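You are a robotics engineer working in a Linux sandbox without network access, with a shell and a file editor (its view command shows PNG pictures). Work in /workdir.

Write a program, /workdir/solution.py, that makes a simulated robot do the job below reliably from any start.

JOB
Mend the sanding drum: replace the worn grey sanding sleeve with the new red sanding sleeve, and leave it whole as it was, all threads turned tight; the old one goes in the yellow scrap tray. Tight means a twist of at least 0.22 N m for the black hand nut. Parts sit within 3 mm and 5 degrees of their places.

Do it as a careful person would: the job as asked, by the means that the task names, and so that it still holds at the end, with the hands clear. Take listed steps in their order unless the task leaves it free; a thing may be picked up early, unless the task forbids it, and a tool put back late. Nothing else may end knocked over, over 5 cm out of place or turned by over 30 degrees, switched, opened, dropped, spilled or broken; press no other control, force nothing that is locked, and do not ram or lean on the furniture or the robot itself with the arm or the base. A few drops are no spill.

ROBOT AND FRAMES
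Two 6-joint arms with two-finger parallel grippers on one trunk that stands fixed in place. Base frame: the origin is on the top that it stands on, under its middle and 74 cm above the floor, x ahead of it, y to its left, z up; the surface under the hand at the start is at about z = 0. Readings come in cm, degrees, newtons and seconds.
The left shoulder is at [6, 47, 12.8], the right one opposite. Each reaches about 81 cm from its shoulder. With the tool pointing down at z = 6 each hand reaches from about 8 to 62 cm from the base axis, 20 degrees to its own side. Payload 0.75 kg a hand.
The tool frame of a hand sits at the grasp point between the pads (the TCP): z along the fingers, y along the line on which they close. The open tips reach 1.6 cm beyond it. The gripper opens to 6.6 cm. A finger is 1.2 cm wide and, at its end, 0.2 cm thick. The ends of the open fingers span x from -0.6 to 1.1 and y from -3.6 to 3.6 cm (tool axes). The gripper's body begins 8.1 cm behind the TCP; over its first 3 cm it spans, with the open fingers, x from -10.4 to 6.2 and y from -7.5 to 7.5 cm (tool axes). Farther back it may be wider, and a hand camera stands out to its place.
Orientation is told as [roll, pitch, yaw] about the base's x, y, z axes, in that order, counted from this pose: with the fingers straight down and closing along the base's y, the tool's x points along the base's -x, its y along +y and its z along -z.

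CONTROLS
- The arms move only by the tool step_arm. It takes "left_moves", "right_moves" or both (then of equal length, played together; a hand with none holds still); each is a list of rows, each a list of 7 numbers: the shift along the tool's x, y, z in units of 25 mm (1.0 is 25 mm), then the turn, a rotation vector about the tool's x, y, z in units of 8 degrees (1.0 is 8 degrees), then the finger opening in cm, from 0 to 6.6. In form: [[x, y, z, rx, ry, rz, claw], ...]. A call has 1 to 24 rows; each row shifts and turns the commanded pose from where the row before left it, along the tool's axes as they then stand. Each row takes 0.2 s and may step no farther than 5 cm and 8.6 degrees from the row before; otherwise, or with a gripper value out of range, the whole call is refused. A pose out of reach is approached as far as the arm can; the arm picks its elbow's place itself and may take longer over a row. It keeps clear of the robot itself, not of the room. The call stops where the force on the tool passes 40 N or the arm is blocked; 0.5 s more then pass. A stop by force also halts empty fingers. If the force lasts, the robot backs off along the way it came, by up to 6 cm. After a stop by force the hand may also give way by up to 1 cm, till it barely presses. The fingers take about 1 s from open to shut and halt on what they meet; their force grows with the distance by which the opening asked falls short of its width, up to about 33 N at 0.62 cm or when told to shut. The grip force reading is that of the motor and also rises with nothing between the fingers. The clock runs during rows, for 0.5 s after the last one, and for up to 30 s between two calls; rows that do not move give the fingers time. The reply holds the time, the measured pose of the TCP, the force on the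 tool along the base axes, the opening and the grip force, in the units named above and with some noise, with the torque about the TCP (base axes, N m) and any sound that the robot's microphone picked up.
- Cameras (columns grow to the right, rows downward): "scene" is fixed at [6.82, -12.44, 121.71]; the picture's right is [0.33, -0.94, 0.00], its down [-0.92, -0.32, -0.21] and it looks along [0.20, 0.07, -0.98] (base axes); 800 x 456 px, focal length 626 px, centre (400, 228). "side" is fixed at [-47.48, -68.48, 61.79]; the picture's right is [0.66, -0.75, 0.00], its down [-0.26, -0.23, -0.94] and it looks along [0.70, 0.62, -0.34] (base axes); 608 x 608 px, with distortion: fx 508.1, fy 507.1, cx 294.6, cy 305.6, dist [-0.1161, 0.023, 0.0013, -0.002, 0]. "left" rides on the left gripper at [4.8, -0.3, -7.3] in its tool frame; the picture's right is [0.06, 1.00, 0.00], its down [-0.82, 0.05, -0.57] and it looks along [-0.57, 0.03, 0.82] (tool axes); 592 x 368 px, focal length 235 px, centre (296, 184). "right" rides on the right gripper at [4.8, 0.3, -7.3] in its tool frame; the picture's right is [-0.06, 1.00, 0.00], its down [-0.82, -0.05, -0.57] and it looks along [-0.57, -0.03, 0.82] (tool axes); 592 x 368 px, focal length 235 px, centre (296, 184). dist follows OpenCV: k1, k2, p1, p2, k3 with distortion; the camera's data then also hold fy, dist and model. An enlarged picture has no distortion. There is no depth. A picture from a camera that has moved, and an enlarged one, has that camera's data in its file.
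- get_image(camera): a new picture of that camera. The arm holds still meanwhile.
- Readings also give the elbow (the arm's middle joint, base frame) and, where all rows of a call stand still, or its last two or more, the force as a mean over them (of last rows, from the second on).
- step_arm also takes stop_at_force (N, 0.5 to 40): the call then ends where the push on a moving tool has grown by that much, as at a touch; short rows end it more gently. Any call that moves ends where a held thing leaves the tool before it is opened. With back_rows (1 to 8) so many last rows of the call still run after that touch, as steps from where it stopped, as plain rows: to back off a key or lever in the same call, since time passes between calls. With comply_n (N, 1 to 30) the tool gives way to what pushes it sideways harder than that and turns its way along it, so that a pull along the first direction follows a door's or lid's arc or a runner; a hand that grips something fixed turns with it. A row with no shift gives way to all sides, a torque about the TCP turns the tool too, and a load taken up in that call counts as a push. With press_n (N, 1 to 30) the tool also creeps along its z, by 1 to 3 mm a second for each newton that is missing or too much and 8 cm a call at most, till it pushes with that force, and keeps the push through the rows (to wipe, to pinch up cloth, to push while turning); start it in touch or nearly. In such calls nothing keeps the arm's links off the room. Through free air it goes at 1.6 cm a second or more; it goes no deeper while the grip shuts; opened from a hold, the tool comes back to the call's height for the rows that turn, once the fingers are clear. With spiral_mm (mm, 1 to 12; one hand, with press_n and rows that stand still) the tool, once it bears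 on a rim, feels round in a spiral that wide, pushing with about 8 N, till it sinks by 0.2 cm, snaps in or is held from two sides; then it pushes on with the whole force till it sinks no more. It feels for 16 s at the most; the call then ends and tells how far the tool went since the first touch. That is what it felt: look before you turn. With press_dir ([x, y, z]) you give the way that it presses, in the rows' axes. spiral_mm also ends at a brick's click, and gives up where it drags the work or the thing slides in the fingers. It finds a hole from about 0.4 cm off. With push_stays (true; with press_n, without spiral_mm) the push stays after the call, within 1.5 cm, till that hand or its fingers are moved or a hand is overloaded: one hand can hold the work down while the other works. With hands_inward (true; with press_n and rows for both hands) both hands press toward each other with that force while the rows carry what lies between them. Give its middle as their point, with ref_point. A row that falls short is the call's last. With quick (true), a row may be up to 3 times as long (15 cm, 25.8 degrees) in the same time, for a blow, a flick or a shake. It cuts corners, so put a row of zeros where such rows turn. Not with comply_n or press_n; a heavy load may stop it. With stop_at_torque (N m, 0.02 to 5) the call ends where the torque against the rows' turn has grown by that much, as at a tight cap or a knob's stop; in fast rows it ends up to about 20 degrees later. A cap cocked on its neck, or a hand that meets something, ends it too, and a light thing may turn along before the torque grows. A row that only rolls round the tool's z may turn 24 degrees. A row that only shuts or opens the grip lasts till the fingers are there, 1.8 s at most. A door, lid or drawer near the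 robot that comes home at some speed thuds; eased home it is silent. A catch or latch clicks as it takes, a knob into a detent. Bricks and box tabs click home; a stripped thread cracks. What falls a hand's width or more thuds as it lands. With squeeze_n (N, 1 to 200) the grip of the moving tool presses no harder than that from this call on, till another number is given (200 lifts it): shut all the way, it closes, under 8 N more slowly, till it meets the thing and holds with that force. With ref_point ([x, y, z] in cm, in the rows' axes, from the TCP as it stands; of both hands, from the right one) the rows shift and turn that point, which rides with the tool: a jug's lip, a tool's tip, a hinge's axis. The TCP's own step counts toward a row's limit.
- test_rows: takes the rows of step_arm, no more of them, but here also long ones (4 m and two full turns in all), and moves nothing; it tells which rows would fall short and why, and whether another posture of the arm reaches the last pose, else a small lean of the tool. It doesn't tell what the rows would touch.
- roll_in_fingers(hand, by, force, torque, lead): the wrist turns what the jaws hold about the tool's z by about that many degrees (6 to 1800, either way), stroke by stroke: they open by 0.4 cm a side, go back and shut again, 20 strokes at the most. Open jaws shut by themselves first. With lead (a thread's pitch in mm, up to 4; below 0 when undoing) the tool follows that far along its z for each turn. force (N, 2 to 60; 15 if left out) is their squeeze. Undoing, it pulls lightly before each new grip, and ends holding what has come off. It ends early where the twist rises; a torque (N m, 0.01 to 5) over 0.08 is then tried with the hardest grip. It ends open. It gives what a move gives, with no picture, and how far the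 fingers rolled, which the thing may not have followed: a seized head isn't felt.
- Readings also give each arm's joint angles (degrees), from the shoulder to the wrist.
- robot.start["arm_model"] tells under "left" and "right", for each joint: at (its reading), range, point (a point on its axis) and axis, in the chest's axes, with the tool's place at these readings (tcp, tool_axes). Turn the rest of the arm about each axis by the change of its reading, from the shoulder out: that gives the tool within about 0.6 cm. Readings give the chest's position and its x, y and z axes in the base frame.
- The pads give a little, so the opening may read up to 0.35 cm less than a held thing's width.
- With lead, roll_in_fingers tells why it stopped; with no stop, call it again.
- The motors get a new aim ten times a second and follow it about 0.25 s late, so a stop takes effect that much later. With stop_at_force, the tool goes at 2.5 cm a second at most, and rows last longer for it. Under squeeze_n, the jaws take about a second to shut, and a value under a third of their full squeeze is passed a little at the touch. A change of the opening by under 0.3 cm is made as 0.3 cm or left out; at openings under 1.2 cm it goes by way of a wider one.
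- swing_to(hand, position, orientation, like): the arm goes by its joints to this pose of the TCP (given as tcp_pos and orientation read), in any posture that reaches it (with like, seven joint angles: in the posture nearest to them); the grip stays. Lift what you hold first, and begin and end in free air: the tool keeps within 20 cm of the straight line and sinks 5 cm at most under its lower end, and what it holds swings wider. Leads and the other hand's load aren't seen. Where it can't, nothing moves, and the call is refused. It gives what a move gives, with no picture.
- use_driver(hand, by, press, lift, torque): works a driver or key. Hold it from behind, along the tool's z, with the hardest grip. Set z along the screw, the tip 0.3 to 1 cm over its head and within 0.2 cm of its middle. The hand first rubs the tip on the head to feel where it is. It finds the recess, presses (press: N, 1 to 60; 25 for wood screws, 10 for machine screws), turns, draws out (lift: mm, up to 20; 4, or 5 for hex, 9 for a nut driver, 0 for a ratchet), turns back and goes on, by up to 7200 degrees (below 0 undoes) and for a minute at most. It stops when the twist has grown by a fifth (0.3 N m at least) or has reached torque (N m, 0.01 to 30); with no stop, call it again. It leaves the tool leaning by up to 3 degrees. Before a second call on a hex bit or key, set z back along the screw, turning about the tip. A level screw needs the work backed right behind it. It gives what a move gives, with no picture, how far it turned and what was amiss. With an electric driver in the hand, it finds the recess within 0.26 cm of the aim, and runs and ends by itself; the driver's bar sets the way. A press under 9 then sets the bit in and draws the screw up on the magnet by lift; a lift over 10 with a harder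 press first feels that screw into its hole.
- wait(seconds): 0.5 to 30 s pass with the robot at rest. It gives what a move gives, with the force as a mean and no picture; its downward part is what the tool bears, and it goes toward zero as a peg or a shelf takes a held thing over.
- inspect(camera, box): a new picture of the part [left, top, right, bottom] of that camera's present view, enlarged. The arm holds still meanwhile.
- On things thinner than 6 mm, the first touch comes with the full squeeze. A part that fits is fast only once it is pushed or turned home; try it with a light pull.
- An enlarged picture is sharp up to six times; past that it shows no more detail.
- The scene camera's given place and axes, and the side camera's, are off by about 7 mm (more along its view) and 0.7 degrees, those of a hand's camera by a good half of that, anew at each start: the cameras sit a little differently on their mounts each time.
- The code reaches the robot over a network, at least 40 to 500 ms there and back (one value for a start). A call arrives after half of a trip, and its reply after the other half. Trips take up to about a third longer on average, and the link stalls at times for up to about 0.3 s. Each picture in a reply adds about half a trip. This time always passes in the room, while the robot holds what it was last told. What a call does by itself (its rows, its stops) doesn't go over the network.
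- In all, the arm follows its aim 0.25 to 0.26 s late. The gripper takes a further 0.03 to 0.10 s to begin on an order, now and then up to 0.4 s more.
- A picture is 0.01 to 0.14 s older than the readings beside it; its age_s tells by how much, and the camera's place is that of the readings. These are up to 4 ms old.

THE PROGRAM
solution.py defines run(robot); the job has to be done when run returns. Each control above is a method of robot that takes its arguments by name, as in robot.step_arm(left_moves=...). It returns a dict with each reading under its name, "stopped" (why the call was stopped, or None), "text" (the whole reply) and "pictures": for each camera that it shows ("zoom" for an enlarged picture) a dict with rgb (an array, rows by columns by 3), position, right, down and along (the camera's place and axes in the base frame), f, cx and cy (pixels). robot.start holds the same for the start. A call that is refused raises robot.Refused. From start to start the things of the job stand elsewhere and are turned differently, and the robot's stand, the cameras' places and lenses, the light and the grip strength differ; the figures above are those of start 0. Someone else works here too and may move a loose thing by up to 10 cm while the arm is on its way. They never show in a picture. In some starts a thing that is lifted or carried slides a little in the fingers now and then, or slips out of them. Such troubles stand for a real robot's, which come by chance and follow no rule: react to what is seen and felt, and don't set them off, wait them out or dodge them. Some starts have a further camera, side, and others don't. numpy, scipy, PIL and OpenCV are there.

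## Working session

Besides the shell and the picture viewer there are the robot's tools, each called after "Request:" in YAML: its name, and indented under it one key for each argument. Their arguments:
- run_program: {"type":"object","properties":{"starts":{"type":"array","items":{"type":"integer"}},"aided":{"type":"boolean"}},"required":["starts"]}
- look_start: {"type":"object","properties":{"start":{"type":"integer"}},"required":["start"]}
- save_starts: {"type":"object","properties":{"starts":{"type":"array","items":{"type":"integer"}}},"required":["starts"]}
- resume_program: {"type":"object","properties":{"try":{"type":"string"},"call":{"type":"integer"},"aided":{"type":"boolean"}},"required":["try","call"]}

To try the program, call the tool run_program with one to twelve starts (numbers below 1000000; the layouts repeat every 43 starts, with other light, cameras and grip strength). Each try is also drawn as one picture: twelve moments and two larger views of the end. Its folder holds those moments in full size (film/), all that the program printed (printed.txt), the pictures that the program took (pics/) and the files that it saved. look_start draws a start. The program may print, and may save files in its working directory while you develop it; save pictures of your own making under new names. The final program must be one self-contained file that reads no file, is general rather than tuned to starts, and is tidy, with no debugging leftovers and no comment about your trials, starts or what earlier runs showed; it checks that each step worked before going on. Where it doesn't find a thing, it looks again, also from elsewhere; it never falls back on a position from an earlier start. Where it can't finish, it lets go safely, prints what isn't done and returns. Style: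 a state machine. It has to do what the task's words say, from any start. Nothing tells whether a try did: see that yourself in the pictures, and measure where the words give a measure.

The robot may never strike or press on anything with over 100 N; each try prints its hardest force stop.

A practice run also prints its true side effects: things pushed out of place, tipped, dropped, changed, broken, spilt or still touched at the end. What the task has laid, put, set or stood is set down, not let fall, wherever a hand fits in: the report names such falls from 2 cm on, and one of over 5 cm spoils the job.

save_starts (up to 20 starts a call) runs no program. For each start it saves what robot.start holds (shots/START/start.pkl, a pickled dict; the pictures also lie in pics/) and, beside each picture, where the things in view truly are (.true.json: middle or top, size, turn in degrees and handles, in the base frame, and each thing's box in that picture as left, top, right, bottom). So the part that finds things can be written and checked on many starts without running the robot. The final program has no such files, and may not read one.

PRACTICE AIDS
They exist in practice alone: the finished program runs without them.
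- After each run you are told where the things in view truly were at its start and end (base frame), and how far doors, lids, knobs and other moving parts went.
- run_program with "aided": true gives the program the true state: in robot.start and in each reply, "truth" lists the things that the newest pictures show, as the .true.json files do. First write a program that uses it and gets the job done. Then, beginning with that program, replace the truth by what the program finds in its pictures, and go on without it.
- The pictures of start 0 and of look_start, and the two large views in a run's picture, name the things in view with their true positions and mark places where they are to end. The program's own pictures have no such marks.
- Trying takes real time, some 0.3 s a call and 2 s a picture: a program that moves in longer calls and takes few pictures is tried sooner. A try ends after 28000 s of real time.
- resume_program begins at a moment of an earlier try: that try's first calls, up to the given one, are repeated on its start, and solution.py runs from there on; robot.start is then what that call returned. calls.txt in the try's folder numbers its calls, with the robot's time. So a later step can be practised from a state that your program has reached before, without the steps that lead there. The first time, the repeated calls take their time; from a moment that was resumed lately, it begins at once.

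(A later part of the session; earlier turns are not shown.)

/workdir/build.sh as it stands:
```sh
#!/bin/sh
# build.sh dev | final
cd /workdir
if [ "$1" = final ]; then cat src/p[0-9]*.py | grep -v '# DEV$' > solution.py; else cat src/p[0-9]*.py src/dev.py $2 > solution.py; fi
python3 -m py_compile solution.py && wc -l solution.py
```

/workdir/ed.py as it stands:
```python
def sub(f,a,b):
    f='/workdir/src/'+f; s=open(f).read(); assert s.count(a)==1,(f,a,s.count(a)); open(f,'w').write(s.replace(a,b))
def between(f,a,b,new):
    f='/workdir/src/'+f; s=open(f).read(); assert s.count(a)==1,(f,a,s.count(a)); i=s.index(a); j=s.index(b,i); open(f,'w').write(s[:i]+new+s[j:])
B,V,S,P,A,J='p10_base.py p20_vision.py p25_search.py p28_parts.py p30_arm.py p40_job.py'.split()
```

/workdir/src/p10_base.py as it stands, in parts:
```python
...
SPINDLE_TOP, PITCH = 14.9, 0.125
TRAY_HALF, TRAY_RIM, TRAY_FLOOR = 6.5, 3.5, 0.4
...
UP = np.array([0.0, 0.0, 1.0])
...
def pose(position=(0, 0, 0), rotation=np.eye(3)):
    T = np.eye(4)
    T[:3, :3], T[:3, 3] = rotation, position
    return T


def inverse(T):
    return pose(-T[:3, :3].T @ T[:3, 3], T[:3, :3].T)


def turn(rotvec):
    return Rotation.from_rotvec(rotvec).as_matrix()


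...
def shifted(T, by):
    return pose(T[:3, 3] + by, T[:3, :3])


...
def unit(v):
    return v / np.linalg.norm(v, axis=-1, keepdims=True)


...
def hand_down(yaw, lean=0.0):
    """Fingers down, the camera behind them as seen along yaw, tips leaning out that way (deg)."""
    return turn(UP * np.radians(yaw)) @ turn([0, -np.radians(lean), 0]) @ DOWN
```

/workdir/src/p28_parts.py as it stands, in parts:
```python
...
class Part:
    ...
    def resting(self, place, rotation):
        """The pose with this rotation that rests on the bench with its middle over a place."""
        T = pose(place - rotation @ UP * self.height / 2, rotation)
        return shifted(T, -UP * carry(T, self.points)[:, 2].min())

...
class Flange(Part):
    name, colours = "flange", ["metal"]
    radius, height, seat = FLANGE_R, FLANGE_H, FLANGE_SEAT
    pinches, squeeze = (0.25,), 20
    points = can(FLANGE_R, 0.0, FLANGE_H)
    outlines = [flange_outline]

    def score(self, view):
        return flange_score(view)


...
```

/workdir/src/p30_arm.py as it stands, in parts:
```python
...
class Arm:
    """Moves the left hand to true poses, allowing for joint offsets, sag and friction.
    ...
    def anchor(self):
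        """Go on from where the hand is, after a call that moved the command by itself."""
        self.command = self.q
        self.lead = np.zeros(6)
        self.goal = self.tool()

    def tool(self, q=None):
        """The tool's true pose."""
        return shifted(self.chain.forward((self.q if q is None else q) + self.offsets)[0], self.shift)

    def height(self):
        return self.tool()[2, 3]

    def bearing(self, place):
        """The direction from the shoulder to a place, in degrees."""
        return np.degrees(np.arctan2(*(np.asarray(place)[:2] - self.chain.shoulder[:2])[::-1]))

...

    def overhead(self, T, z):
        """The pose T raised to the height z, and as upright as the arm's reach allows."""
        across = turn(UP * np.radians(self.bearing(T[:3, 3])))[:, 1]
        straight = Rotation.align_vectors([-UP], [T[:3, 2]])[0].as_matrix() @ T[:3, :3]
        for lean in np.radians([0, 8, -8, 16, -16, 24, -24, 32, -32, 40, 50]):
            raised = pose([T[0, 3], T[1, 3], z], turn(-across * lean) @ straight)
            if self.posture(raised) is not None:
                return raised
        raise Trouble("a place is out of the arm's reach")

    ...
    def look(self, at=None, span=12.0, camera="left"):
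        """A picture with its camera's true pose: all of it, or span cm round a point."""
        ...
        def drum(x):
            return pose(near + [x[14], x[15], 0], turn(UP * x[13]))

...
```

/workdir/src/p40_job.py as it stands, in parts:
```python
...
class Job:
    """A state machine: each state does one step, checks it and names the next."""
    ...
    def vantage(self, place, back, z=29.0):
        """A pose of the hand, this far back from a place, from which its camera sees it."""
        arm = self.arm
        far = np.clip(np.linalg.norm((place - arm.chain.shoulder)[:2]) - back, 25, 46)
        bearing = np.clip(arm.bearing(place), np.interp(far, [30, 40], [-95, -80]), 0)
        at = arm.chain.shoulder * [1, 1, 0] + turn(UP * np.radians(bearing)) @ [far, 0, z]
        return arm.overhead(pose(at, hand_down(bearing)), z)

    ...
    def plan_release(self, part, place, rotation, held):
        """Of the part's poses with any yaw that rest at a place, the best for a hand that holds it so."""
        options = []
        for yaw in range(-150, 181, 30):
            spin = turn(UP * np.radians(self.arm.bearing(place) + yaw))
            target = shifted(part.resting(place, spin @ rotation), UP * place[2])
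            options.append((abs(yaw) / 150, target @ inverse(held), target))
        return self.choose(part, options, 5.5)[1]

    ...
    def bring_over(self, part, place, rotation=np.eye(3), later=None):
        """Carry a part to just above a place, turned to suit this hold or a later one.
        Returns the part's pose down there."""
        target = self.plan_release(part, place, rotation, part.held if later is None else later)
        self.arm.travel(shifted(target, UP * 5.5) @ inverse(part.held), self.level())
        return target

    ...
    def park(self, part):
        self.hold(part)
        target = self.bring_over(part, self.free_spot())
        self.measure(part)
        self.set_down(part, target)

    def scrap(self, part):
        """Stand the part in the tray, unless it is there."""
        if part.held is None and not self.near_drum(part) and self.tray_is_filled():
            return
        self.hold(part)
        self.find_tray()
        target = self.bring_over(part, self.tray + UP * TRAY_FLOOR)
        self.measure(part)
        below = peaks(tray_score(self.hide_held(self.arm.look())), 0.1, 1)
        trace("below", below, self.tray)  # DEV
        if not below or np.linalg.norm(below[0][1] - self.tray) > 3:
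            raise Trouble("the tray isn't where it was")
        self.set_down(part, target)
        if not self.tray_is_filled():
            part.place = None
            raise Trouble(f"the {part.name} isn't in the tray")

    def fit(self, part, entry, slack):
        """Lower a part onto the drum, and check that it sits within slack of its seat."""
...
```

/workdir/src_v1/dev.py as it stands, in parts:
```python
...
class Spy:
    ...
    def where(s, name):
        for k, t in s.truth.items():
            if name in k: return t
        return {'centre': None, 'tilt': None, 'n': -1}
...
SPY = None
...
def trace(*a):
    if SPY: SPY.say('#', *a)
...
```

View /workdir/viz/a.png

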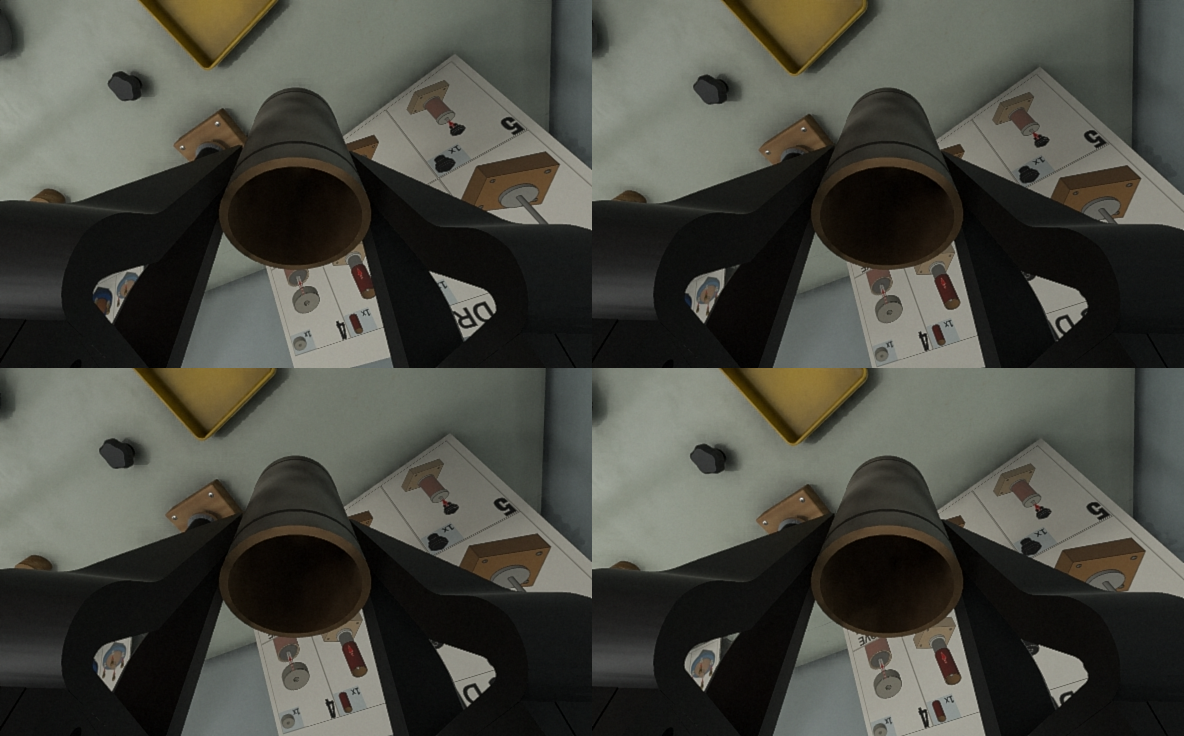

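```bash
cd /workdir && python3 - <<'E'
from ed import *
sub(A,'''    def overhead(self, T, z):
        """The pose T raised to the height z, and as upright as the arm's reach allows."""''','''    def overhead(self, T, z, lean=0.0):
        """The pose T raised to the height z, with its tips leaning out by about lean degrees."""''')
sub(A,'''        for lean in np.radians([0, 8, -8, 16, -16, 24, -24, 32, -32, 40, 50]):
            raised = pose([T[0, 3], T[1, 3], z], turn(-across * lean) @ straight)''','''        for more in (0, 8, -8, 16, -16, 24, -24, 32, -32, 40, 50):
            raised = pose([T[0, 3], T[1, 3], z], turn(-across * np.radians(lean + more)) @ straight)''')
sub(J,'''        far = np.clip(np.linalg.norm((place - arm.chain.shoulder)[:2]) - back, 25, 46)
''','''        wish = np.linalg.norm((place - arm.chain.shoulder)[:2]) - back
        far = np.clip(wish, 25, 46)
''')
sub(J,'''        return arm.overhead(pose(at, hand_down(bearing)), z)''','''        return arm.overhead(pose(at, hand_down(bearing)), z, np.degrees(np.arctan2(min(0, wish - far), z)))''')
sub(J,'''        """Of the part's poses with any yaw that rest at a place, the best for a hand that holds it so."""
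        options = []
        for yaw in range(-150, 181, 30):
            spin = turn(UP * np.radians(self.arm.bearing(place) + yaw))
            target = shifted(part.resting(place, spin @ rotation), UP * place[2])
            options.append((abs(yaw) / 150, target @ inverse(held), target))
''','''        """Of the part's poses that rest at a place, with any yaw and at worst a little tipped,
        the best for a hand that holds it so."""
        options = []
        for yaw, tip in product(range(-150, 181, 30), (0, 12)):
            spin = Rotation.from_euler("zyz", [yaw, tip, self.arm.bearing(place)], degrees=True).as_matrix()
            target = shifted(part.resting(place, spin @ rotation), UP * place[2])
            options.append((abs(yaw) / 150 + 2 * tip, target @ inverse(held), target))
''')
sub(J,'''        target = self.bring_over(part, self.tray + UP * TRAY_FLOOR)
''','''        outward = (self.tray - self.arm.chain.shoulder) * [1, 1, 0]
        farther = unit(outward) * np.clip(24 - np.linalg.norm(outward), 0, 2.2)
        target = self.bring_over(part, self.tray + farther + UP * TRAY_FLOOR)
''')
sub(P,"pinches, squeeze = (0.25,), 20","pinches, squeeze = (0.2,), 200")
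E
./build.sh dev; grep -h -A4 "^# creep" runs/019_start3[0138]/trace.txt | grep -B1 "squeeze_n': 20}" | grep creep
```

```text
1524 solution.py
# creep 14.07/4/0.4
# creep 1.62/2/0.5
# creep 14.04/4/0.3
# creep 1.99/4/0.5
# creep 13.94/3/0.6
# creep 1.76/3/0.5
# creep 13.95/3/0.6
# creep 1.86/2/0.5
```

Request:
run_program:
  starts: [23,29,32,34,35,36,37]
  aided: true

```text
start 23: the program ran to its end; ended at 777 s after 474 calls; force stops 0; side effects: none; picture: runs/020_start23/film.png
truly, at the start (base frame, cm): new red sanding sleeve middle [34.9, -1.0, 3.8], turned 124.0 degrees; aluminium drum flange middle [30.8, 14.7, 12.7], turned -90.0 degrees; black hand nut middle [30.8, 14.7, 15.0], turned -90.0 degrees; worn grey sanding sleeve middle [30.8, 14.7, 8.4], turned -90.0 degrees; yellow scrap tray top [30.4, 35.6, 0.4], turned -59.0 degrees; leaflet middle [54.2, -44.8, 13.3], turned -90.0 degrees; yellow scrap tray middle [30.4, 35.6, 1.8], turned -59.0 degrees; cork backing block middle [21.8, -21.8, 1.5], turned -90.0 degrees; leaflet middle [54.7, 12.9, 13.3], turned -89.0 degrees; turned cherry bowl middle [34.8, -16.3, 2.8], turned -90.0 degrees
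truly, at the end (base frame, cm): new red sanding sleeve middle [30.8, 14.7, 8.3], turned 126.0 degrees; aluminium drum flange middle [30.7, 14.7, 12.7], turned -86.0 degrees; black hand nut middle [30.8, 14.7, 14.9], turned 147.0 degrees; worn grey sanding sleeve middle [30.4, 35.9, 4.2], turned -63.0 degrees; yellow scrap tray top [30.4, 35.6, 0.4], turned -59.0 degrees; yellow scrap tray middle [30.4, 35.6, 1.8], turned -59.0 degrees; leaflet middle [54.2, -44.8, 13.3], turned -90.0 degrees; cork backing block middle [21.8, -21.8, 1.5], turned -90.0 degrees; leaflet middle [54.7, 12.9, 13.3], turned -89.0 degrees; turned cherry bowl middle [34.8, -16.3, 2.8], turned -90.0 degrees
fit_new_sleeve: the new sleeve isn't as it was
fit_flange: the arm stopped: stopped in row 6 (left hand): the held thing left the tool; the commanded pose is now the measured one
The drum has its new sleeve, the nut is tight and the old sleeve is in the tray.

start 29: the program ran to its end; ended at 841 s after 442 calls; force stops 0; side effects: none; picture: runs/020_start29/film.png
truly, at the start (base frame, cm): new red sanding sleeve middle [33.5, 1.0, 3.8], turned -7.0 degrees; aluminium drum flange middle [35.8, 14.7, 12.7], turned -90.0 degrees; black hand nut middle [35.8, 14.7, 15.0], turned -90.0 degrees; worn grey sanding sleeve middle [35.8, 14.7, 8.4], turned -90.0 degrees; yellow scrap tray top [19.7, 18.6, 0.4], turned -74.0 degrees; leaflet middle [53.6, 30.1, 13.3], turned -82.0 degrees; yellow scrap tray middle [19.7, 18.6, 1.8], turned -74.0 degrees; leaflet middle [59.2, -44.8, 13.3], turned -90.0 degrees; cork backing block middle [26.8, -21.8, 1.5], turned -90.0 degrees; turned cherry bowl middle [39.8, -16.3, 2.8], turned -90.0 degrees
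truly, at the end (base frame, cm): new red sanding sleeve middle [35.7, 14.7, 8.3], turned 4.0 degrees; aluminium drum flange middle [35.8, 14.6, 12.7], turned 95.0 degrees; black hand nut middle [35.8, 14.7, 14.9], turned 136.0 degrees; worn grey sanding sleeve middle [19.6, 18.5, 4.2], turned -108.0 degrees; yellow scrap tray middle [19.7, 18.6, 1.8], turned -74.0 degrees; leaflet middle [59.2, -44.8, 13.3], turned -90.0 degrees; cork backing block middle [26.8, -21.8, 1.5], turned -90.0 degrees; leaflet middle [53.6, 30.1, 13.3], turned -82.0 degrees; turned cherry bowl middle [39.8, -16.3, 2.8], turned -90.0 degrees
The drum has its new sleeve, the nut is tight and the old sleeve is in the tray.

start 32: the program ran to its end; ended at 780 s after 442 calls; force stops 0; side effects: none; picture: runs/020_start32/film.png
truly, at the start (base frame, cm): new red sanding sleeve middle [24.4, 2.7, 3.8], turned 149.0 degrees; aluminium drum flange middle [30.8, 14.7, 12.7], turned -90.0 degrees; black hand nut middle [30.8, 14.7, 15.0], turned -90.0 degrees; worn grey sanding sleeve middle [30.8, 14.7, 8.4], turned -90.0 degrees; yellow scrap tray top [21.5, 32.6, 0.4], turned -100.0 degrees; leaflet middle [54.2, -44.8, 13.3], turned -90.0 degrees; leaflet middle [51.1, 24.9, 13.3], turned -97.0 degrees; yellow scrap tray middle [21.5, 32.6, 1.8], turned -100.0 degrees; cork backing block middle [21.8, -21.8, 1.5], turned -90.0 degrees; turned cherry bowl middle [34.8, -16.3, 2.8], turned -90.0 degrees
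truly, at the end (base frame, cm): new red sanding sleeve middle [30.9, 14.6, 8.4], turned 159.0 degrees; aluminium drum flange middle [30.9, 14.7, 12.7], turned -88.0 degrees; black hand nut middle [30.8, 14.7, 14.9], turned 155.0 degrees; worn grey sanding sleeve middle [24.1, 32.0, 4.2], turned -87.0 degrees; yellow scrap tray top [21.6, 32.5, 0.4], turned -100.0 degrees; yellow scrap tray middle [21.6, 32.5, 1.8], turned -100.0 degrees; leaflet middle [54.2, -44.8, 13.3], turned -90.0 degrees; leaflet middle [51.1, 24.9, 13.3], turned -97.0 degrees; cork backing block middle [21.8, -21.8, 1.5], turned -90.0 degrees; turned cherry bowl middle [34.8, -16.3, 2.8], turned -90.0 degrees
fit_new_sleeve: the new sleeve isn't as it was
The drum has its new sleeve, the nut is tight and the old sleeve is in the tray.

start 34: the program ran to its end; ended at 695 s after 427 calls; force stops 0; side effects: none; picture: runs/020_start34/film.png
truly, at the start (base frame, cm): new red sanding sleeve middle [38.6, 11.2, 3.8], turned -87.0 degrees; aluminium drum flange middle [30.8, 14.7, 12.7], turned -90.0 degrees; black hand nut middle [30.8, 14.7, 15.0], turned -90.0 degrees; worn grey sanding sleeve middle [30.8, 14.7, 8.4], turned -90.0 degrees; yellow scrap tray top [18.2, 31.6, 0.4], turned -55.0 degrees; leaflet middle [54.2, -44.8, 13.3], turned -90.0 degrees; yellow scrap tray middle [18.2, 31.6, 1.8], turned -55.0 degrees; leaflet middle [53.8, 22.1, 13.3], turned -88.0 degrees; cork backing block middle [21.8, -21.8, 1.5], turned -90.0 degrees; turned cherry bowl middle [34.8, -16.3, 2.8], turned -90.0 degrees
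truly, at the end (base frame, cm): new red sanding sleeve middle [30.9, 14.8, 8.3], turned 57.0 degrees; aluminium drum flange middle [30.9, 14.7, 12.7], turned -54.0 degrees; black hand nut middle [30.8, 14.7, 14.9], turned 152.0 degrees; worn grey sanding sleeve middle [19.4, 30.1, 4.2], turned -98.0 degrees; yellow scrap tray top [18.2, 31.5, 0.4], turned -55.0 degrees; yellow scrap tray middle [18.2, 31.5, 1.8], turned -55.0 degrees; leaflet middle [54.2, -44.8, 13.3], turned -90.0 degrees; leaflet middle [53.8, 22.1, 13.3], turned -88.0 degrees; cork backing block middle [21.8, -21.8, 1.5], turned -90.0 degrees; turned cherry bowl middle [34.8, -16.3, 2.8], turned -90.0 degrees
The drum has its new sleeve, the nut is tight and the old sleeve is in the tray.

start 35: the program ran to its end; ended at 700 s after 418 calls; force stops 0; side effects: none; picture: runs/020_start35/film.png
truly, at the start (base frame, cm): new red sanding sleeve middle [32.8, 0.8, 3.8], turned 137.0 degrees; aluminium drum flange middle [30.8, 14.7, 12.7], turned -90.0 degrees; black hand nut middle [30.8, 14.7, 15.0], turned -90.0 degrees; worn grey sanding sleeve middle [30.8, 14.7, 8.4], turned -90.0 degrees; yellow scrap tray top [28.6, 35.6, 0.4], turned -112.0 degrees; yellow scrap tray middle [28.6, 35.6, 1.8], turned -112.0 degrees; leaflet middle [51.6, 19.7, 13.3], turned -87.0 degrees; leaflet middle [54.2, -44.8, 13.3], turned -90.0 degrees; cork backing block middle [21.8, -21.8, 1.5], turned -90.0 degrees; turned cherry bowl middle [34.8, -16.3, 2.8], turned -90.0 degrees
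truly, at the end (base frame, cm): new red sanding sleeve middle [30.9, 14.8, 8.4], turned 143.0 degrees; aluminium drum flange middle [30.8, 14.7, 12.7], turned -88.0 degrees; black hand nut middle [30.8, 14.7, 14.9], turned 160.0 degrees; worn grey sanding sleeve middle [28.8, 35.8, 4.2], turned -65.0 degrees; yellow scrap tray top [28.6, 35.6, 0.4], turned -112.0 degrees; yellow scrap tray middle [28.6, 35.6, 1.8], turned -112.0 degrees; leaflet middle [54.2, -44.8, 13.3], turned -90.0 degrees; leaflet middle [51.6, 19.7, 13.3], turned -87.0 degrees; cork backing block middle [21.8, -21.8, 1.5], turned -90.0 degrees; turned cherry bowl middle [34.8, -16.3, 2.8], turned -90.0 degrees
The drum has its new sleeve, the nut is tight and the old sleeve is in the tray.

start 36: the program ran to its end; ended at 679 s after 415 calls; force stops 0; side effects: none; picture: runs/020_start36/film.png
truly, at the start (base frame, cm): new red sanding sleeve middle [14.4, 0.6, 3.8], turned 111.0 degrees; aluminium drum flange middle [30.8, 14.7, 12.7], turned -90.0 degrees; black hand nut middle [30.8, 14.7, 15.0], turned -90.0 degrees; worn grey sanding sleeve middle [30.8, 14.7, 8.4], turned -90.0 degrees; yellow scrap tray top [34.3, 34.6, 0.4], turned -74.0 degrees; yellow scrap tray middle [34.3, 34.6, 1.8], turned -74.0 degrees; leaflet middle [54.2, -44.8, 13.3], turned -90.0 degrees; cork backing block middle [21.8, -21.8, 1.5], turned -90.0 degrees; leaflet middle [55.0, 18.0, 13.3], turned -91.0 degrees; turned cherry bowl middle [34.8, -16.3, 2.8], turned -90.0 degrees
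truly, at the end (base frame, cm): new red sanding sleeve middle [30.8, 14.7, 8.3], turned -159.0 degrees; aluminium drum flange middle [30.8, 14.6, 12.7], turned 150.0 degrees; black hand nut middle [30.8, 14.7, 14.9], turned 147.0 degrees; worn grey sanding sleeve middle [34.3, 34.8, 4.2], turned -62.0 degrees; yellow scrap tray top [34.3, 34.6, 0.4], turned -74.0 degrees; yellow scrap tray middle [34.3, 34.6, 1.8], turned -74.0 degrees; leaflet middle [54.2, -44.8, 13.3], turned -90.0 degrees; leaflet middle [55.0, 18.0, 13.3], turned -91.0 degrees; cork backing block middle [21.8, -21.8, 1.5], turned -90.0 degrees; turned cherry bowl middle [34.8, -16.3, 2.8], turned -90.0 degrees
The drum has its new sleeve, the nut is tight and the old sleeve is in the tray.

start 37: the program ran to its end; ended at 783 s after 426 calls; force stops 0; side effects: none; picture: runs/020_start37/film.png
truly, at the start (base frame, cm): new red sanding sleeve middle [32.1, 2.9, 3.8], turned -28.0 degrees; aluminium drum flange middle [30.8, 14.7, 12.7], turned -90.0 degrees; black hand nut middle [30.8, 14.7, 15.0], turned -90.0 degrees; worn grey sanding sleeve middle [30.8, 14.7, 8.4], turned -90.0 degrees; yellow scrap tray top [14.3, 28.0, 0.4], turned -83.0 degrees; leaflet middle [54.2, -44.8, 13.3], turned -90.0 degrees; leaflet middle [50.5, 32.7, 13.3], turned -80.0 degrees; cork backing block middle [21.8, -21.8, 1.5], turned -90.0 degrees; turned cherry bowl middle [34.8, -16.3, 2.8], turned -90.0 degrees; yellow scrap tray middle [14.3, 28.0, 1.8], turned -83.0 degrees
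truly, at the end (base frame, cm): new red sanding sleeve middle [30.8, 14.7, 8.4], turned -21.0 degrees; aluminium drum flange middle [30.8, 14.6, 12.7], turned -89.0 degrees; black hand nut middle [30.8, 14.7, 14.9], turned 160.0 degrees; worn grey sanding sleeve middle [15.0, 25.9, 4.2], turned -105.0 degrees; yellow scrap tray top [14.3, 28.0, 0.4], turned -83.0 degrees; yellow scrap tray middle [14.3, 28.0, 1.8], turned -83.0 degrees; leaflet middle [54.2, -44.8, 13.3], turned -90.0 degrees; cork backing block middle [21.8, -21.8, 1.5], turned -90.0 degrees; leaflet middle [50.5, 32.7, 13.3], turned -80.0 degrees; turned cherry bowl middle [34.8, -16.3, 2.8], turned -90.0 degrees
The drum has its new sleeve, the nut is tight and the old sleeve is in the tray.
```

```bash
cd /workdir && python3 stats.py 020 | cut -c1-260 | head -8; grep -h -E "^# (tray|below)" runs/020_start*/trace.txt | grep -o -E "^# (tray [0-9.]{4}|below \[\(np.float[0-9]+\([0-9.]{4})" | tr '\n' ' ' | sed 's/np.float..(//g; s/# //g; s/\[(//g'; echo; n=$(grep -n "TROUBLE fit_flange" runs/020_start23/trace.txt | head -1 | cut -d: -f1); sed -n "$((n-8)),$((n+3))p" runs/020_start23/trace.txt | cut -c1-150; for s in 29 32 34 35 36 37; do grep -h -A12 "^# state park_flange" -A40 runs/020_start$s/trace.txt | grep -m1 "squeeze_n': 200}.*w4" | cut -c1-140; done; grep -h "^# twists" runs/019*/trace.txt runs/020*/trace.txt | cut -c1-150
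```

```text
23 TROUBLE fit_new_sleeve the new sleeve isn't as it was; !306 'stopped in row 6 (left hand): the held thing left the tool; the commanded pose is now the measured one']; TROUBLE fit_flange the arm stopped: stopped in row 6 (left hand): the held thing left the 
29 
32 slide worn sleeve -0.4 -1deg; TROUBLE fit_new_sleeve the new sleeve isn't as it was
34 slide flange -0.61 -0deg; slide worn sleeve -0.49 1deg
35 slide nut -0.78 -0deg; slide flange -0.39 2deg; slide flange -0.3 1deg; slide nut -0.26 -0deg
36 
37 
('held', 'flange') 43 q low [(0.71, '36'), (0.74, '23'), (0.75, '23'), (0.75, '29'), (0.76, '35')] med 0.84 maxerr [0.92 1.11 0.22] 29 tilt 3.0
tray 0.85 below 0.42 tray 0.56 tray 0.55 tray 0.45 below 0.36 tray 0.29 tray 0.32 tray 0.81 below 0.39 tray 0.52 tray 0.53 tray 0.46 below 0.33 tray 0.29 tray 0.30 tray 0.87 below 0.39 tray 0.59 tray 0.59 tray 0.84 below 0.43 tray 0.50 tray 0.48 tray 0.51 below 0.38 tray 0.31 tray 0.33 
# creep 1.99/3/1.4
302 step_arm n3  t488.4 [20.86, 2.56, 2.08] [-1.0, 1.2, -70.7] F[1.2, -2.7, 3.2] Mz0.03 w6.6 g0.0 
# creep 1.91/3/0.5
303 step_arm n3 {'squeeze_n': 200} t489.8 [20.86, 2.57, 2.06] [-1.0, 1.2, -70.7] F[-0.5, 3.9, 5.6] Mz0.0 w4.67 g32.7 
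304 step_arm n6  t491.6 [20.69, 3.2, 3.9] [-1.0, 3.8, -70.7] F[0.0, -0.9, -5.1] Mz0.01 w4.67 g33.2 
305 inspect {'camera': 'left', 'box': [107, 37, 472, 264]}
# held 0.93 [0.04 0.03 0.08] [-0.06  0.3 ] flange [20.87  3.18  2.56] 3.0 | true [20.4, 3.2, 2.4] 3 
306 step_arm n10  t494.3 [20.52, 2.77, 14.29] [-1.0, 3.8, -71.3] F[1.6, -6.3, 2.5] Mz0.02 w0.0 g21.5 ['stopped in row 6 (left hand): the held thing le
# TROUBLE fit_flange the arm stopped: stopped in row 6 (left hand): the held thing left the tool; the commanded pose is now the measured one
307 step_arm n5  t495.9 [20.52, 2.78, 14.27] [-1.0, 3.9, -71.3] F[1.7, -4.4, 2.1] Mz0.0 w0.0 g21.3 
# LOST flange [20.85  2.67 12.94]
308 step_arm n3 {'squeeze_n': 200} t498.4 [20.51, 2.79, 14.24] [-1.0, 3.9, -71.3] F[1.6, -5.4, 2.4] Mz0.01 w6.55 g0.1 
110 step_arm n3 {'squeeze_n': 200} t245.7 [36.45, 14.2, 13.63] [4.1, 0.2, -51.5] F[2.5, -3.9, 10.0] Mz0.05 w4.75 g32.7 
119 step_arm n3 {'squeeze_n': 200} t237.4 [31.07, 14.41, 13.9] [-0.5, -0.2, -53.1] F[-0.9, 1.2, 2.1] Mz0.0 w4.66 g33.1 
104 step_arm n3 {'squeeze_n': 200} t202.3 [30.95, 14.03, 13.95] [1.6, -1.6, -55.9] F[-2.4, 1.0, 3.6] Mz0.0 w4.66 g32.9 
104 step_arm n3 {'squeeze_n': 200} t210.4 [31.15, 14.66, 13.66] [1.0, 0.0, -53.2] F[-2.3, 3.6, 3.6] Mz0.03 w4.67 g33.0 
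102 step_arm n3 {'squeeze_n': 200} t201.1 [30.6, 13.73, 14.03] [-1.2, -2.6, -57.6] F[-0.9, -1.2, 11.2] Mz0.03 w4.65 g28.0 
103 step_arm n3 {'squeeze_n': 200} t227.2 [31.15, 14.29, 13.76] [2.5, -0.4, -50.6] F[-2.8, 5.2, 7.0] Mz-0.04 w4.66 g32.6 
# twists 0.07 [0.17 0.41 0.49] 13.39403790081495
# twists 0.07 [0.1  0.15 0.26 0.42 0.46] 8.883760990886588
# twists 0.08 [0.15 0.39 0.51] 14.262138255860206
# twists 0.07 [0.15 0.36 0.46] 13.691195742356731
# twists 0.06 [0.19 0.42] 15.998422880572708
# twists 0.05 [0.26 0.78] 17.854168147494253
# twists 0.06 [0.27 0.56] 16.66822978815477
# twists 0.06 [0.2  0.43] 18.100762534291924
# twists 0.05 [0.09 0.16 0.15 0.34 0.51] 7.767801921555803
# twists 0.07 [0.22 0.47] 18.073507393170917
# twists 0.05 [0.34 0.73] 17.528648414901753
# twists 0.08 [0.18 0.38 0.39 0.46] 10.22963861210058
# twists 0.06 [0.21 0.46] 18.05737581789744
# twists 0.07 [0.25 0.47] 16.873195443126832
# twists 0.05 [0.15 0.31 0.36 0.45] 9.92933539553626
# twists 0.06 [0.28 0.68] 20.03973571809498
# twists 0.07 [0.17 0.34 0.42 0.48] 12.161972154511119
```

```bash
cd /workdir && cat > src/dev_flange.py <<'E'

# deliberate flange drops on its real path, to practise the recovery
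import zlib
JOB = []
_init = Job.__init__
def init(self, robot):
    _init(self, robot); JOB.append(self)
    self.rng = np.random.default_rng(zlib.crc32(self.arm.first['scene'].rgb.tobytes()[:30000]))
    self.budget = 0; self.rows_left = None
Job.__init__ = init
_send = Arm.send
def send(self, commands, **options):
    job = JOB[0]
    if job.flange.held is not None and job.budget > 0 and len(commands) > 4 and self.height() > 15 and self.width > 4:
        if job.rows_left is None: job.rows_left = int(job.rng.integers(1, 26))
        if job.rows_left < len(commands) - 1:
            k = job.rows_left; job.rows_left = None; job.budget -= 1
            if k: _send(self, commands[:k], **options)
            at = self.tool()[:3, 3]
            self.claw = 5.8; _send(self, commands[k:k + 2]); self.claw = 0; _send(self, [self.command] * 8); self.anchor()
            self.look(camera='scene'); t = SPY.where('flange')
            trace('DROP', at, '->', t['centre'], t['tilt'], '' if t['n'] == SPY.n else 'old', 'drum', job.drum[:2])
            return 'dropped on purpose'
        job.rows_left -= len(commands) - 1
    return _send(self, commands, **options)
Arm.send = send
def park_flange(self):
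    if not self.failures: self.budget = 1; self.rows_left = None; self.round = getattr(self, 'round', 0) + 1
    self.park(self.flange); return self.fit_flange
def fit_flange(self):
    if not self.failures: self.budget = 1; self.rows_left = None
    self.fit(self.flange, SPINDLE_TOP, 0.4); return self.park_flange if self.round < 3 else None
Job.park_flange, Job.fit_flange = park_flange, fit_flange
E
./build.sh dev src/dev_flange.py
```

```text
1557 solution.py
```

Request:
run_program:
  starts: [29,31,33,36,37,38]
  aided: true

```text
start 29: the program ran to its end; ended at 1096 s after 624 calls; force stops 0; side effects: sd flange was dropped, not set down; picture: runs/021_start29/film.png
truly, at the start (base frame, cm): new red sanding sleeve middle [33.5, 1.0, 3.8], turned -7.0 degrees; aluminium drum flange middle [35.8, 14.7, 12.7], turned -90.0 degrees; black hand nut middle [35.8, 14.7, 15.0], turned -90.0 degrees; worn grey sanding sleeve middle [35.8, 14.7, 8.4], turned -90.0 degrees; yellow scrap tray top [19.7, 18.6, 0.4], turned -74.0 degrees; leaflet middle [53.6, 30.1, 13.3], turned -82.0 degrees; yellow scrap tray middle [19.7, 18.6, 1.8], turned -74.0 degrees; leaflet middle [59.2, -44.8, 13.3], turned -90.0 degrees; cork backing block middle [26.8, -21.8, 1.5], turned -90.0 degrees; turned cherry bowl middle [39.8, -16.3, 2.8], turned -90.0 degrees
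truly, at the end (base frame, cm): rubber drum core middle [35.8, 14.7, 8.4], turned -96.0 degrees; new red sanding sleeve middle [31.3, -3.5, 3.8], turned 119.0 degrees; aluminium drum flange middle [35.8, 14.6, 12.7], turned 169.0 degrees; black hand nut middle [35.5, 30.9, 1.7], turned -157.0 degrees; worn grey sanding sleeve middle [35.8, 14.8, 8.4], turned -96.0 degrees; yellow scrap tray top [18.6, 20.3, 0.4], turned -73.0 degrees; yellow scrap tray middle [18.6, 20.3, 1.8], turned -73.0 degrees; leaflet middle [53.6, 30.1, 13.3], turned -82.0 degrees; leaflet middle [59.2, -44.8, 13.3], turned -90.0 degrees; turned cherry bowl middle [39.8, -16.3, 2.8], turned -90.0 degrees; cork backing block middle [26.8, -21.8, 1.5], turned -90.0 degrees
park_flange: the arm stopped: dropped on purpose
fit_flange: the arm stopped: dropped on purpose
fit_flange: the flange doesn't go on
park_flange: the arm stopped: dropped on purpose
fit_flange: the arm stopped: dropped on purpose
park_flange: the arm stopped: dropped on purpose
fit_flange: the arm stopped: dropped on purpose
The drum has its new sleeve, the nut is tight and the old sleeve is in the tray.

start 31: the program ran to its end; ended at 948 s after 499 calls; force stops 0; side effects: sd flange was dropped, not set down; picture: runs/021_start31/film.png
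truly, at the start (base frame, cm): new red sanding sleeve middle [33.3, 5.6, 3.8], turned -58.0 degrees; aluminium drum flange middle [25.8, 19.7, 12.7], turned -90.0 degrees; black hand nut middle [25.8, 19.7, 15.0], turned -90.0 degrees; worn grey sanding sleeve middle [25.8, 19.7, 8.4], turned -90.0 degrees; yellow scrap tray top [24.5, 33.5, 0.4], turned -80.0 degrees; leaflet middle [49.2, -39.8, 13.3], turned -90.0 degrees; yellow scrap tray middle [24.5, 33.5, 1.8], turned -80.0 degrees; leaflet middle [49.1, 27.2, 13.3], turned -88.0 degrees
truly, at the end (base frame, cm): rubber drum core middle [25.8, 19.7, 8.4], turned -90.0 degrees; new red sanding sleeve middle [33.3, 5.6, 3.8], turned -58.0 degrees; aluminium drum flange middle [25.8, 19.7, 12.7], turned -128.0 degrees; black hand nut middle [22.1, 3.6, 1.7], turned 167.0 degrees; worn grey sanding sleeve middle [25.9, 19.7, 8.4], turned -90.0 degrees; yellow scrap tray top [24.5, 33.5, 0.4], turned -80.0 degrees; yellow scrap tray middle [24.5, 33.5, 1.8], turned -80.0 degrees; leaflet middle [49.1, 27.2, 13.3], turned -88.0 degrees; leaflet middle [49.2, -39.8, 13.3], turned -90.0 degrees; turned cherry bowl middle [29.8, -11.3, 2.8], turned -90.0 degrees; cork backing block middle [16.8, -16.8, 1.5], turned -90.0 degrees
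park_flange: the arm stopped: dropped on purpose
fit_flange: the arm stopped: dropped on purpose
park_flange: the arm stopped: dropped on purpose
fit_flange: the arm stopped: dropped on purpose
park_flange: the arm stopped: dropped on purpose
fit_flange: the arm stopped: dropped on purpose
The drum has its new sleeve, the nut is tight and the old sleeve is in the tray.

start 33: the program ran to its end; ended at 820 s after 483 calls; force stops 0; side effects: none; picture: runs/021_start33/film.png
truly, at the start (base frame, cm): new red sanding sleeve middle [46.0, 4.1, 3.8], turned 19.0 degrees; aluminium drum flange middle [40.8, 19.7, 12.7], turned -90.0 degrees; black hand nut middle [40.8, 19.7, 15.0], turned -90.0 degrees; worn grey sanding sleeve middle [40.8, 19.7, 8.4], turned -90.0 degrees; yellow scrap tray top [35.1, 36.3, 0.4], turned -119.0 degrees; yellow scrap tray middle [35.1, 36.3, 1.8], turned -119.0 degrees; leaflet middle [64.2, -39.8, 13.3], turned -90.0 degrees; cork backing block middle [31.8, -16.8, 1.5], turned -90.0 degrees
truly, at the end (base frame, cm): rubber drum core middle [40.8, 19.7, 8.4], turned -90.0 degrees; new red sanding sleeve middle [46.0, 4.1, 3.8], turned 19.0 degrees; aluminium drum flange middle [40.9, 19.7, 12.7], turned 177.0 degrees; black hand nut middle [26.6, 19.9, 1.7], turned 171.0 degrees; worn grey sanding sleeve middle [40.8, 19.7, 8.4], turned -90.0 degrees; yellow scrap tray top [35.1, 36.3, 0.4], turned -119.0 degrees; yellow scrap tray middle [35.1, 36.3, 1.8], turned -119.0 degrees; leaflet middle [65.1, 20.9, 13.3], turned -90.0 degrees; turned cherry bowl middle [44.8, -11.3, 2.8], turned -90.0 degrees; leaflet middle [64.2, -39.8, 13.3], turned -90.0 degrees; cork backing block middle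 [31.8, -16.8, 1.5], turned -90.0 degrees
park_flange: the arm stopped: dropped on purpose
fit_flange: the arm stopped: dropped on purpose
park_flange: the arm stopped: dropped on purpose
park_flange: the arm stopped: dropped on purpose
The drum has its new sleeve, the nut is tight and the old sleeve is in the tray.

start 36: the program ran to its end; ended at 851 s after 587 calls; force stops 0; side effects: sd flange was dropped, not set down; picture: runs/021_start36/film.png
truly, at the start (base frame, cm): new red sanding sleeve middle [14.4, 0.6, 3.8], turned 111.0 degrees; aluminium drum flange middle [30.8, 14.7, 12.7], turned -90.0 degrees; black hand nut middle [30.8, 14.7, 15.0], turned -90.0 degrees; worn grey sanding sleeve middle [30.8, 14.7, 8.4], turned -90.0 degrees; yellow scrap tray top [34.3, 34.6, 0.4], turned -74.0 degrees; yellow scrap tray middle [34.3, 34.6, 1.8], turned -74.0 degrees; leaflet middle [54.2, -44.8, 13.3], turned -90.0 degrees; cork backing block middle [21.8, -21.8, 1.5], turned -90.0 degrees; leaflet middle [55.0, 18.0, 13.3], turned -91.0 degrees; turned cherry bowl middle [34.8, -16.3, 2.8], turned -90.0 degrees
truly, at the end (base frame, cm): rubber drum core middle [30.8, 14.7, 8.4], turned -90.0 degrees; new red sanding sleeve middle [14.4, 0.6, 3.8], turned 111.0 degrees; aluminium drum flange middle [30.8, 14.6, 12.7], turned -177.0 degrees; black hand nut middle [16.7, 26.6, 1.7], turned 147.0 degrees; worn grey sanding sleeve middle [30.8, 14.7, 8.4], turned -90.0 degrees; yellow scrap tray top [34.3, 34.6, 0.4], turned -74.0 degrees; yellow scrap tray middle [34.3, 34.6, 1.8], turned -74.0 degrees; leaflet middle [55.0, 18.0, 13.3], turned -91.0 degrees; leaflet middle [54.2, -44.8, 13.3], turned -90.0 degrees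; turned cherry bowl middle [34.8, -16.3, 2.8], turned -90.0 degrees; cork backing block middle [21.8, -21.8, 1.5], turned -90.0 degrees
park_flange: the arm stopped: dropped on purpose
fit_flange: the arm stopped: stopped in row 5 (left hand): the held thing left the tool; the commanded pose is now the measured one
fit_flange: the arm stopped: dropped on purpose
park_flange: the arm stopped: dropped on purpose
fit_flange: the arm stopped: dropped on purpose
park_flange: the arm stopped: dropped on purpose
park_flange: the arm stopped: stopped in row 5 (left hand): the held thing left the tool; the commanded pose is now the measured one
fit_flange: the arm stopped: dropped on purpose
The drum has its new sleeve, the nut is tight and the old sleeve is in the tray.

start 37: the program ran to its end; ended at 844 s after 483 calls; force stops 0; side effects: sd flange was dropped, not set down; picture: runs/021_start37/film.png
truly, at the start (base frame, cm): new red sanding sleeve middle [32.1, 2.9, 3.8], turned -28.0 degrees; aluminium drum flange middle [30.8, 14.7, 12.7], turned -90.0 degrees; black hand nut middle [30.8, 14.7, 15.0], turned -90.0 degrees; worn grey sanding sleeve middle [30.8, 14.7, 8.4], turned -90.0 degrees; yellow scrap tray top [14.3, 28.0, 0.4], turned -83.0 degrees; leaflet middle [54.2, -44.8, 13.3], turned -90.0 degrees; leaflet middle [50.5, 32.7, 13.3], turned -80.0 degrees; cork backing block middle [21.8, -21.8, 1.5], turned -90.0 degrees; turned cherry bowl middle [34.8, -16.3, 2.8], turned -90.0 degrees; yellow scrap tray middle [14.3, 28.0, 1.8], turned -83.0 degrees
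truly, at the end (base frame, cm): new red sanding sleeve middle [32.1, 2.9, 3.8], turned -28.0 degrees; aluminium drum flange middle [30.8, 14.7, 12.7], turned 32.0 degrees; black hand nut middle [16.8, 10.9, 1.7], turned 170.0 degrees; worn grey sanding sleeve middle [30.8, 14.6, 8.4], turned -90.0 degrees; yellow scrap tray top [14.3, 28.0, 0.4], turned -83.0 degrees; yellow scrap tray middle [14.3, 28.0, 1.8], turned -83.0 degrees; leaflet middle [50.5, 32.7, 13.3], turned -80.0 degrees; leaflet middle [54.2, -44.8, 13.3], turned -90.0 degrees; turned cherry bowl middle [34.8, -16.3, 2.8], turned -90.0 degrees; cork backing block middle [21.8, -21.8, 1.5], turned -90.0 degrees
park_flange: the arm stopped: dropped on purpose
fit_flange: the arm stopped: dropped on purpose
park_flange: the arm stopped: dropped on purpose
fit_flange: the arm stopped: dropped on purpose
park_flange: the arm stopped: dropped on purpose
fit_flange: the flange isn't as it was
fit_flange: the arm stopped: dropped on purpose
The drum has its new sleeve, the nut is tight and the old sleeve is in the tray.

start 38: the program ran to its end; ended at 707 s after 484 calls; force stops 0; side effects: none; picture: runs/021_start38/film.png
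truly, at the start (base frame, cm): new red sanding sleeve middle [35.0, 2.0, 3.8], turned -152.0 degrees; aluminium drum flange middle [30.8, 14.7, 12.7], turned -90.0 degrees; black hand nut middle [30.8, 14.7, 15.0], turned -90.0 degrees; worn grey sanding sleeve middle [30.8, 14.7, 8.4], turned -90.0 degrees; yellow scrap tray top [21.6, 30.5, 0.4], turned -69.0 degrees; leaflet middle [54.2, -44.8, 13.3], turned -90.0 degrees; yellow scrap tray middle [21.6, 30.5, 1.8], turned -69.0 degrees; leaflet middle [53.0, 22.1, 13.3], turned -92.0 degrees; cork backing block middle [21.8, -21.8, 1.5], turned -90.0 degrees; turned cherry bowl middle [34.8, -16.3, 2.8], turned -90.0 degrees
truly, at the end (base frame, cm): rubber drum core middle [30.8, 14.7, 8.4], turned -90.0 degrees; new red sanding sleeve middle [35.0, 2.0, 3.8], turned -152.0 degrees; aluminium drum flange middle [30.8, 14.6, 12.7], turned 64.0 degrees; black hand nut middle [16.1, 12.9, 1.7], turned 164.0 degrees; worn grey sanding sleeve middle [30.8, 14.7, 8.4], turned -90.0 degrees; yellow scrap tray top [21.6, 30.5, 0.4], turned -69.0 degrees; yellow scrap tray middle [21.6, 30.5, 1.8], turned -69.0 degrees; leaflet middle [53.0, 22.1, 13.3], turned -92.0 degrees; leaflet middle [54.2, -44.8, 13.3], turned -90.0 degrees; turned cherry bowl middle [34.8, -16.3, 2.8], turned -90.0 degrees; cork backing block middle [21.8, -21.8, 1.5], turned -90.0 degrees
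park_flange: the arm stopped: dropped on purpose
fit_flange: the flange isn't as it was
park_flange: the arm stopped: dropped on purpose
fit_flange: the arm stopped: dropped on purpose
park_flange: the arm stopped: dropped on purpose
fit_flange: the arm stopped: dropped on purpose
The drum has its new sleeve, the nut is tight and the old sleeve is in the tray.
```

```bash
cd /workdir; for s in 29 31 33 36 37 38; do echo == $s; grep -h -E "^# (DROP|TROUBLE.*(go on|left the tool))" runs/021_start$s/trace.txt | cut -c3-110; done
```

```text
== 29
DROP [35.42 13.11 21.82] -> [35.7, 14.4, 20.8] 1 old drum [35.33 13.54]
DROP [25.92  5.67 21.06] -> [27.7, 10.5, 0.6] 0  drum [35.33 13.54]
TROUBLE fit_flange the flange doesn't go on
DROP [35.27 13.17 21.72] -> [25.6, 9.7, 0.6] 180  drum [35.33 13.54]
DROP [31.43  9.54 21.33] -> [13.4, 1.9, 0.6] 180  drum [35.33 13.54]
DROP [29.54  8.53 23.56] -> [16.7, 8.7, 0.6] 180  drum [35.33 13.54]
DROP [30.43  8.99 21.16] -> [17.6, 6.8, 0.6] 0  drum [35.33 13.54]
== 31
DROP [20.9  18.37 21.97] -> [7.8, 18.0, 0.6] 0  drum [25.94 19.88]
DROP [16.52 18.45 21.32] -> [17.2, 20.3, 0.6] 0  drum [25.94 19.88]
DROP [25.6  19.46 22.03] -> [17.5, 15.6, 0.6] 180  drum [25.94 19.88]
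DROP [14.77 18.42 21.28] -> [15.8, 18.5, 0.6] 180  drum [25.94 19.88]
DROP [12.98 18.46 22.43] -> [14.3, 17.6, 0.6] 180  drum [25.94 19.88]
DROP [14.96 18.67 21.31] -> [15.2, 18.1, 0.6] 0  drum [25.94 19.88]
== 33
DROP [41.8  19.92 20.32] -> [44.5, 27.2, 0.6] 0  drum [41.44 20.07]
DROP [37.11 12.69 19.87] -> [27.1, 1.0, 0.6] 180  drum [41.44 20.07]
DROP [31.25  7.1   9.74] -> [30.5, 7.2, 0.6] 180  drum [41.44 20.07]
DROP [41.67 19.93 18.73] -> [40.9, 19.7, 12.7] 180  drum [41.44 20.07]
== 36
DROP [ 7.48  9.94 14.14] -> [8.3, 9.4, 0.6] 0  drum [30.28 14.85]
TROUBLE fit_flange the arm stopped: stopped in row 5 (left hand): the held thing left the tool; the commande
DROP [14.18 10.9  22.64] -> [17.7, 12.8, 0.6] 180  drum [30.28 14.85]
DROP [ 7.6   9.82 22.52] -> [8.0, 10.3, 0.6] 180  drum [30.28 14.85]
DROP [30.24 14.88 22.33] -> [19.6, 23.1, 0.6] 180  drum [30.28 14.85]
DROP [30.49 14.49 21.87] -> [22.3, 4.4, 0.6] 180  drum [30.28 14.85]
TROUBLE park_flange the arm stopped: stopped in row 5 (left hand): the held thing left the tool; the command
DROP [15.54 10.42 22.46] -> [17.3, 10.0, 0.6] 180  drum [30.28 14.85]
== 37
DROP [32.39 22.61 22.62] -> [32.5, 23.3, 0.6] 0  drum [30.3  14.13]
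DROP [30.53 14.06 21.07] -> [30.8, 14.8, 12.7] 0  drum [30.3  14.13]
DROP [32.04 29.32 20.66] -> [32.3, 29.9, 0.6] 0  drum [30.3  14.13]
DROP [30.45 14.23 21.13] -> [30.8, 37.7, 0.6] 0  drum [30.3  14.13]
DROP [32.52 28.98 12.46] -> [36.3, 27.4, 0.6] 180  drum [30.3  14.13]
DROP [30.9  36.08 21.73] -> [30.9, 36.7, 0.6] 180  drum [30.3  14.13]
== 38
DROP [31.01 14.77 21.89] -> [30.8, 14.7, 12.7] 0  drum [30.82 15.01]
DROP [26.6   9.31 23.23] -> [25.6, 0.0, 0.6] 180  drum [30.82 15.01]
DROP [30.84 14.91 19.55] -> [30.8, 14.8, 12.7] 180  drum [30.82 15.01]
DROP [30.99 14.7  21.59] -> [30.8, 14.7, 12.7] 180  drum [30.82 15.01]
DROP [19.69  3.01 20.28] -> [19.3, 3.0, 0.6] 180  drum [30.82 15.01]
```

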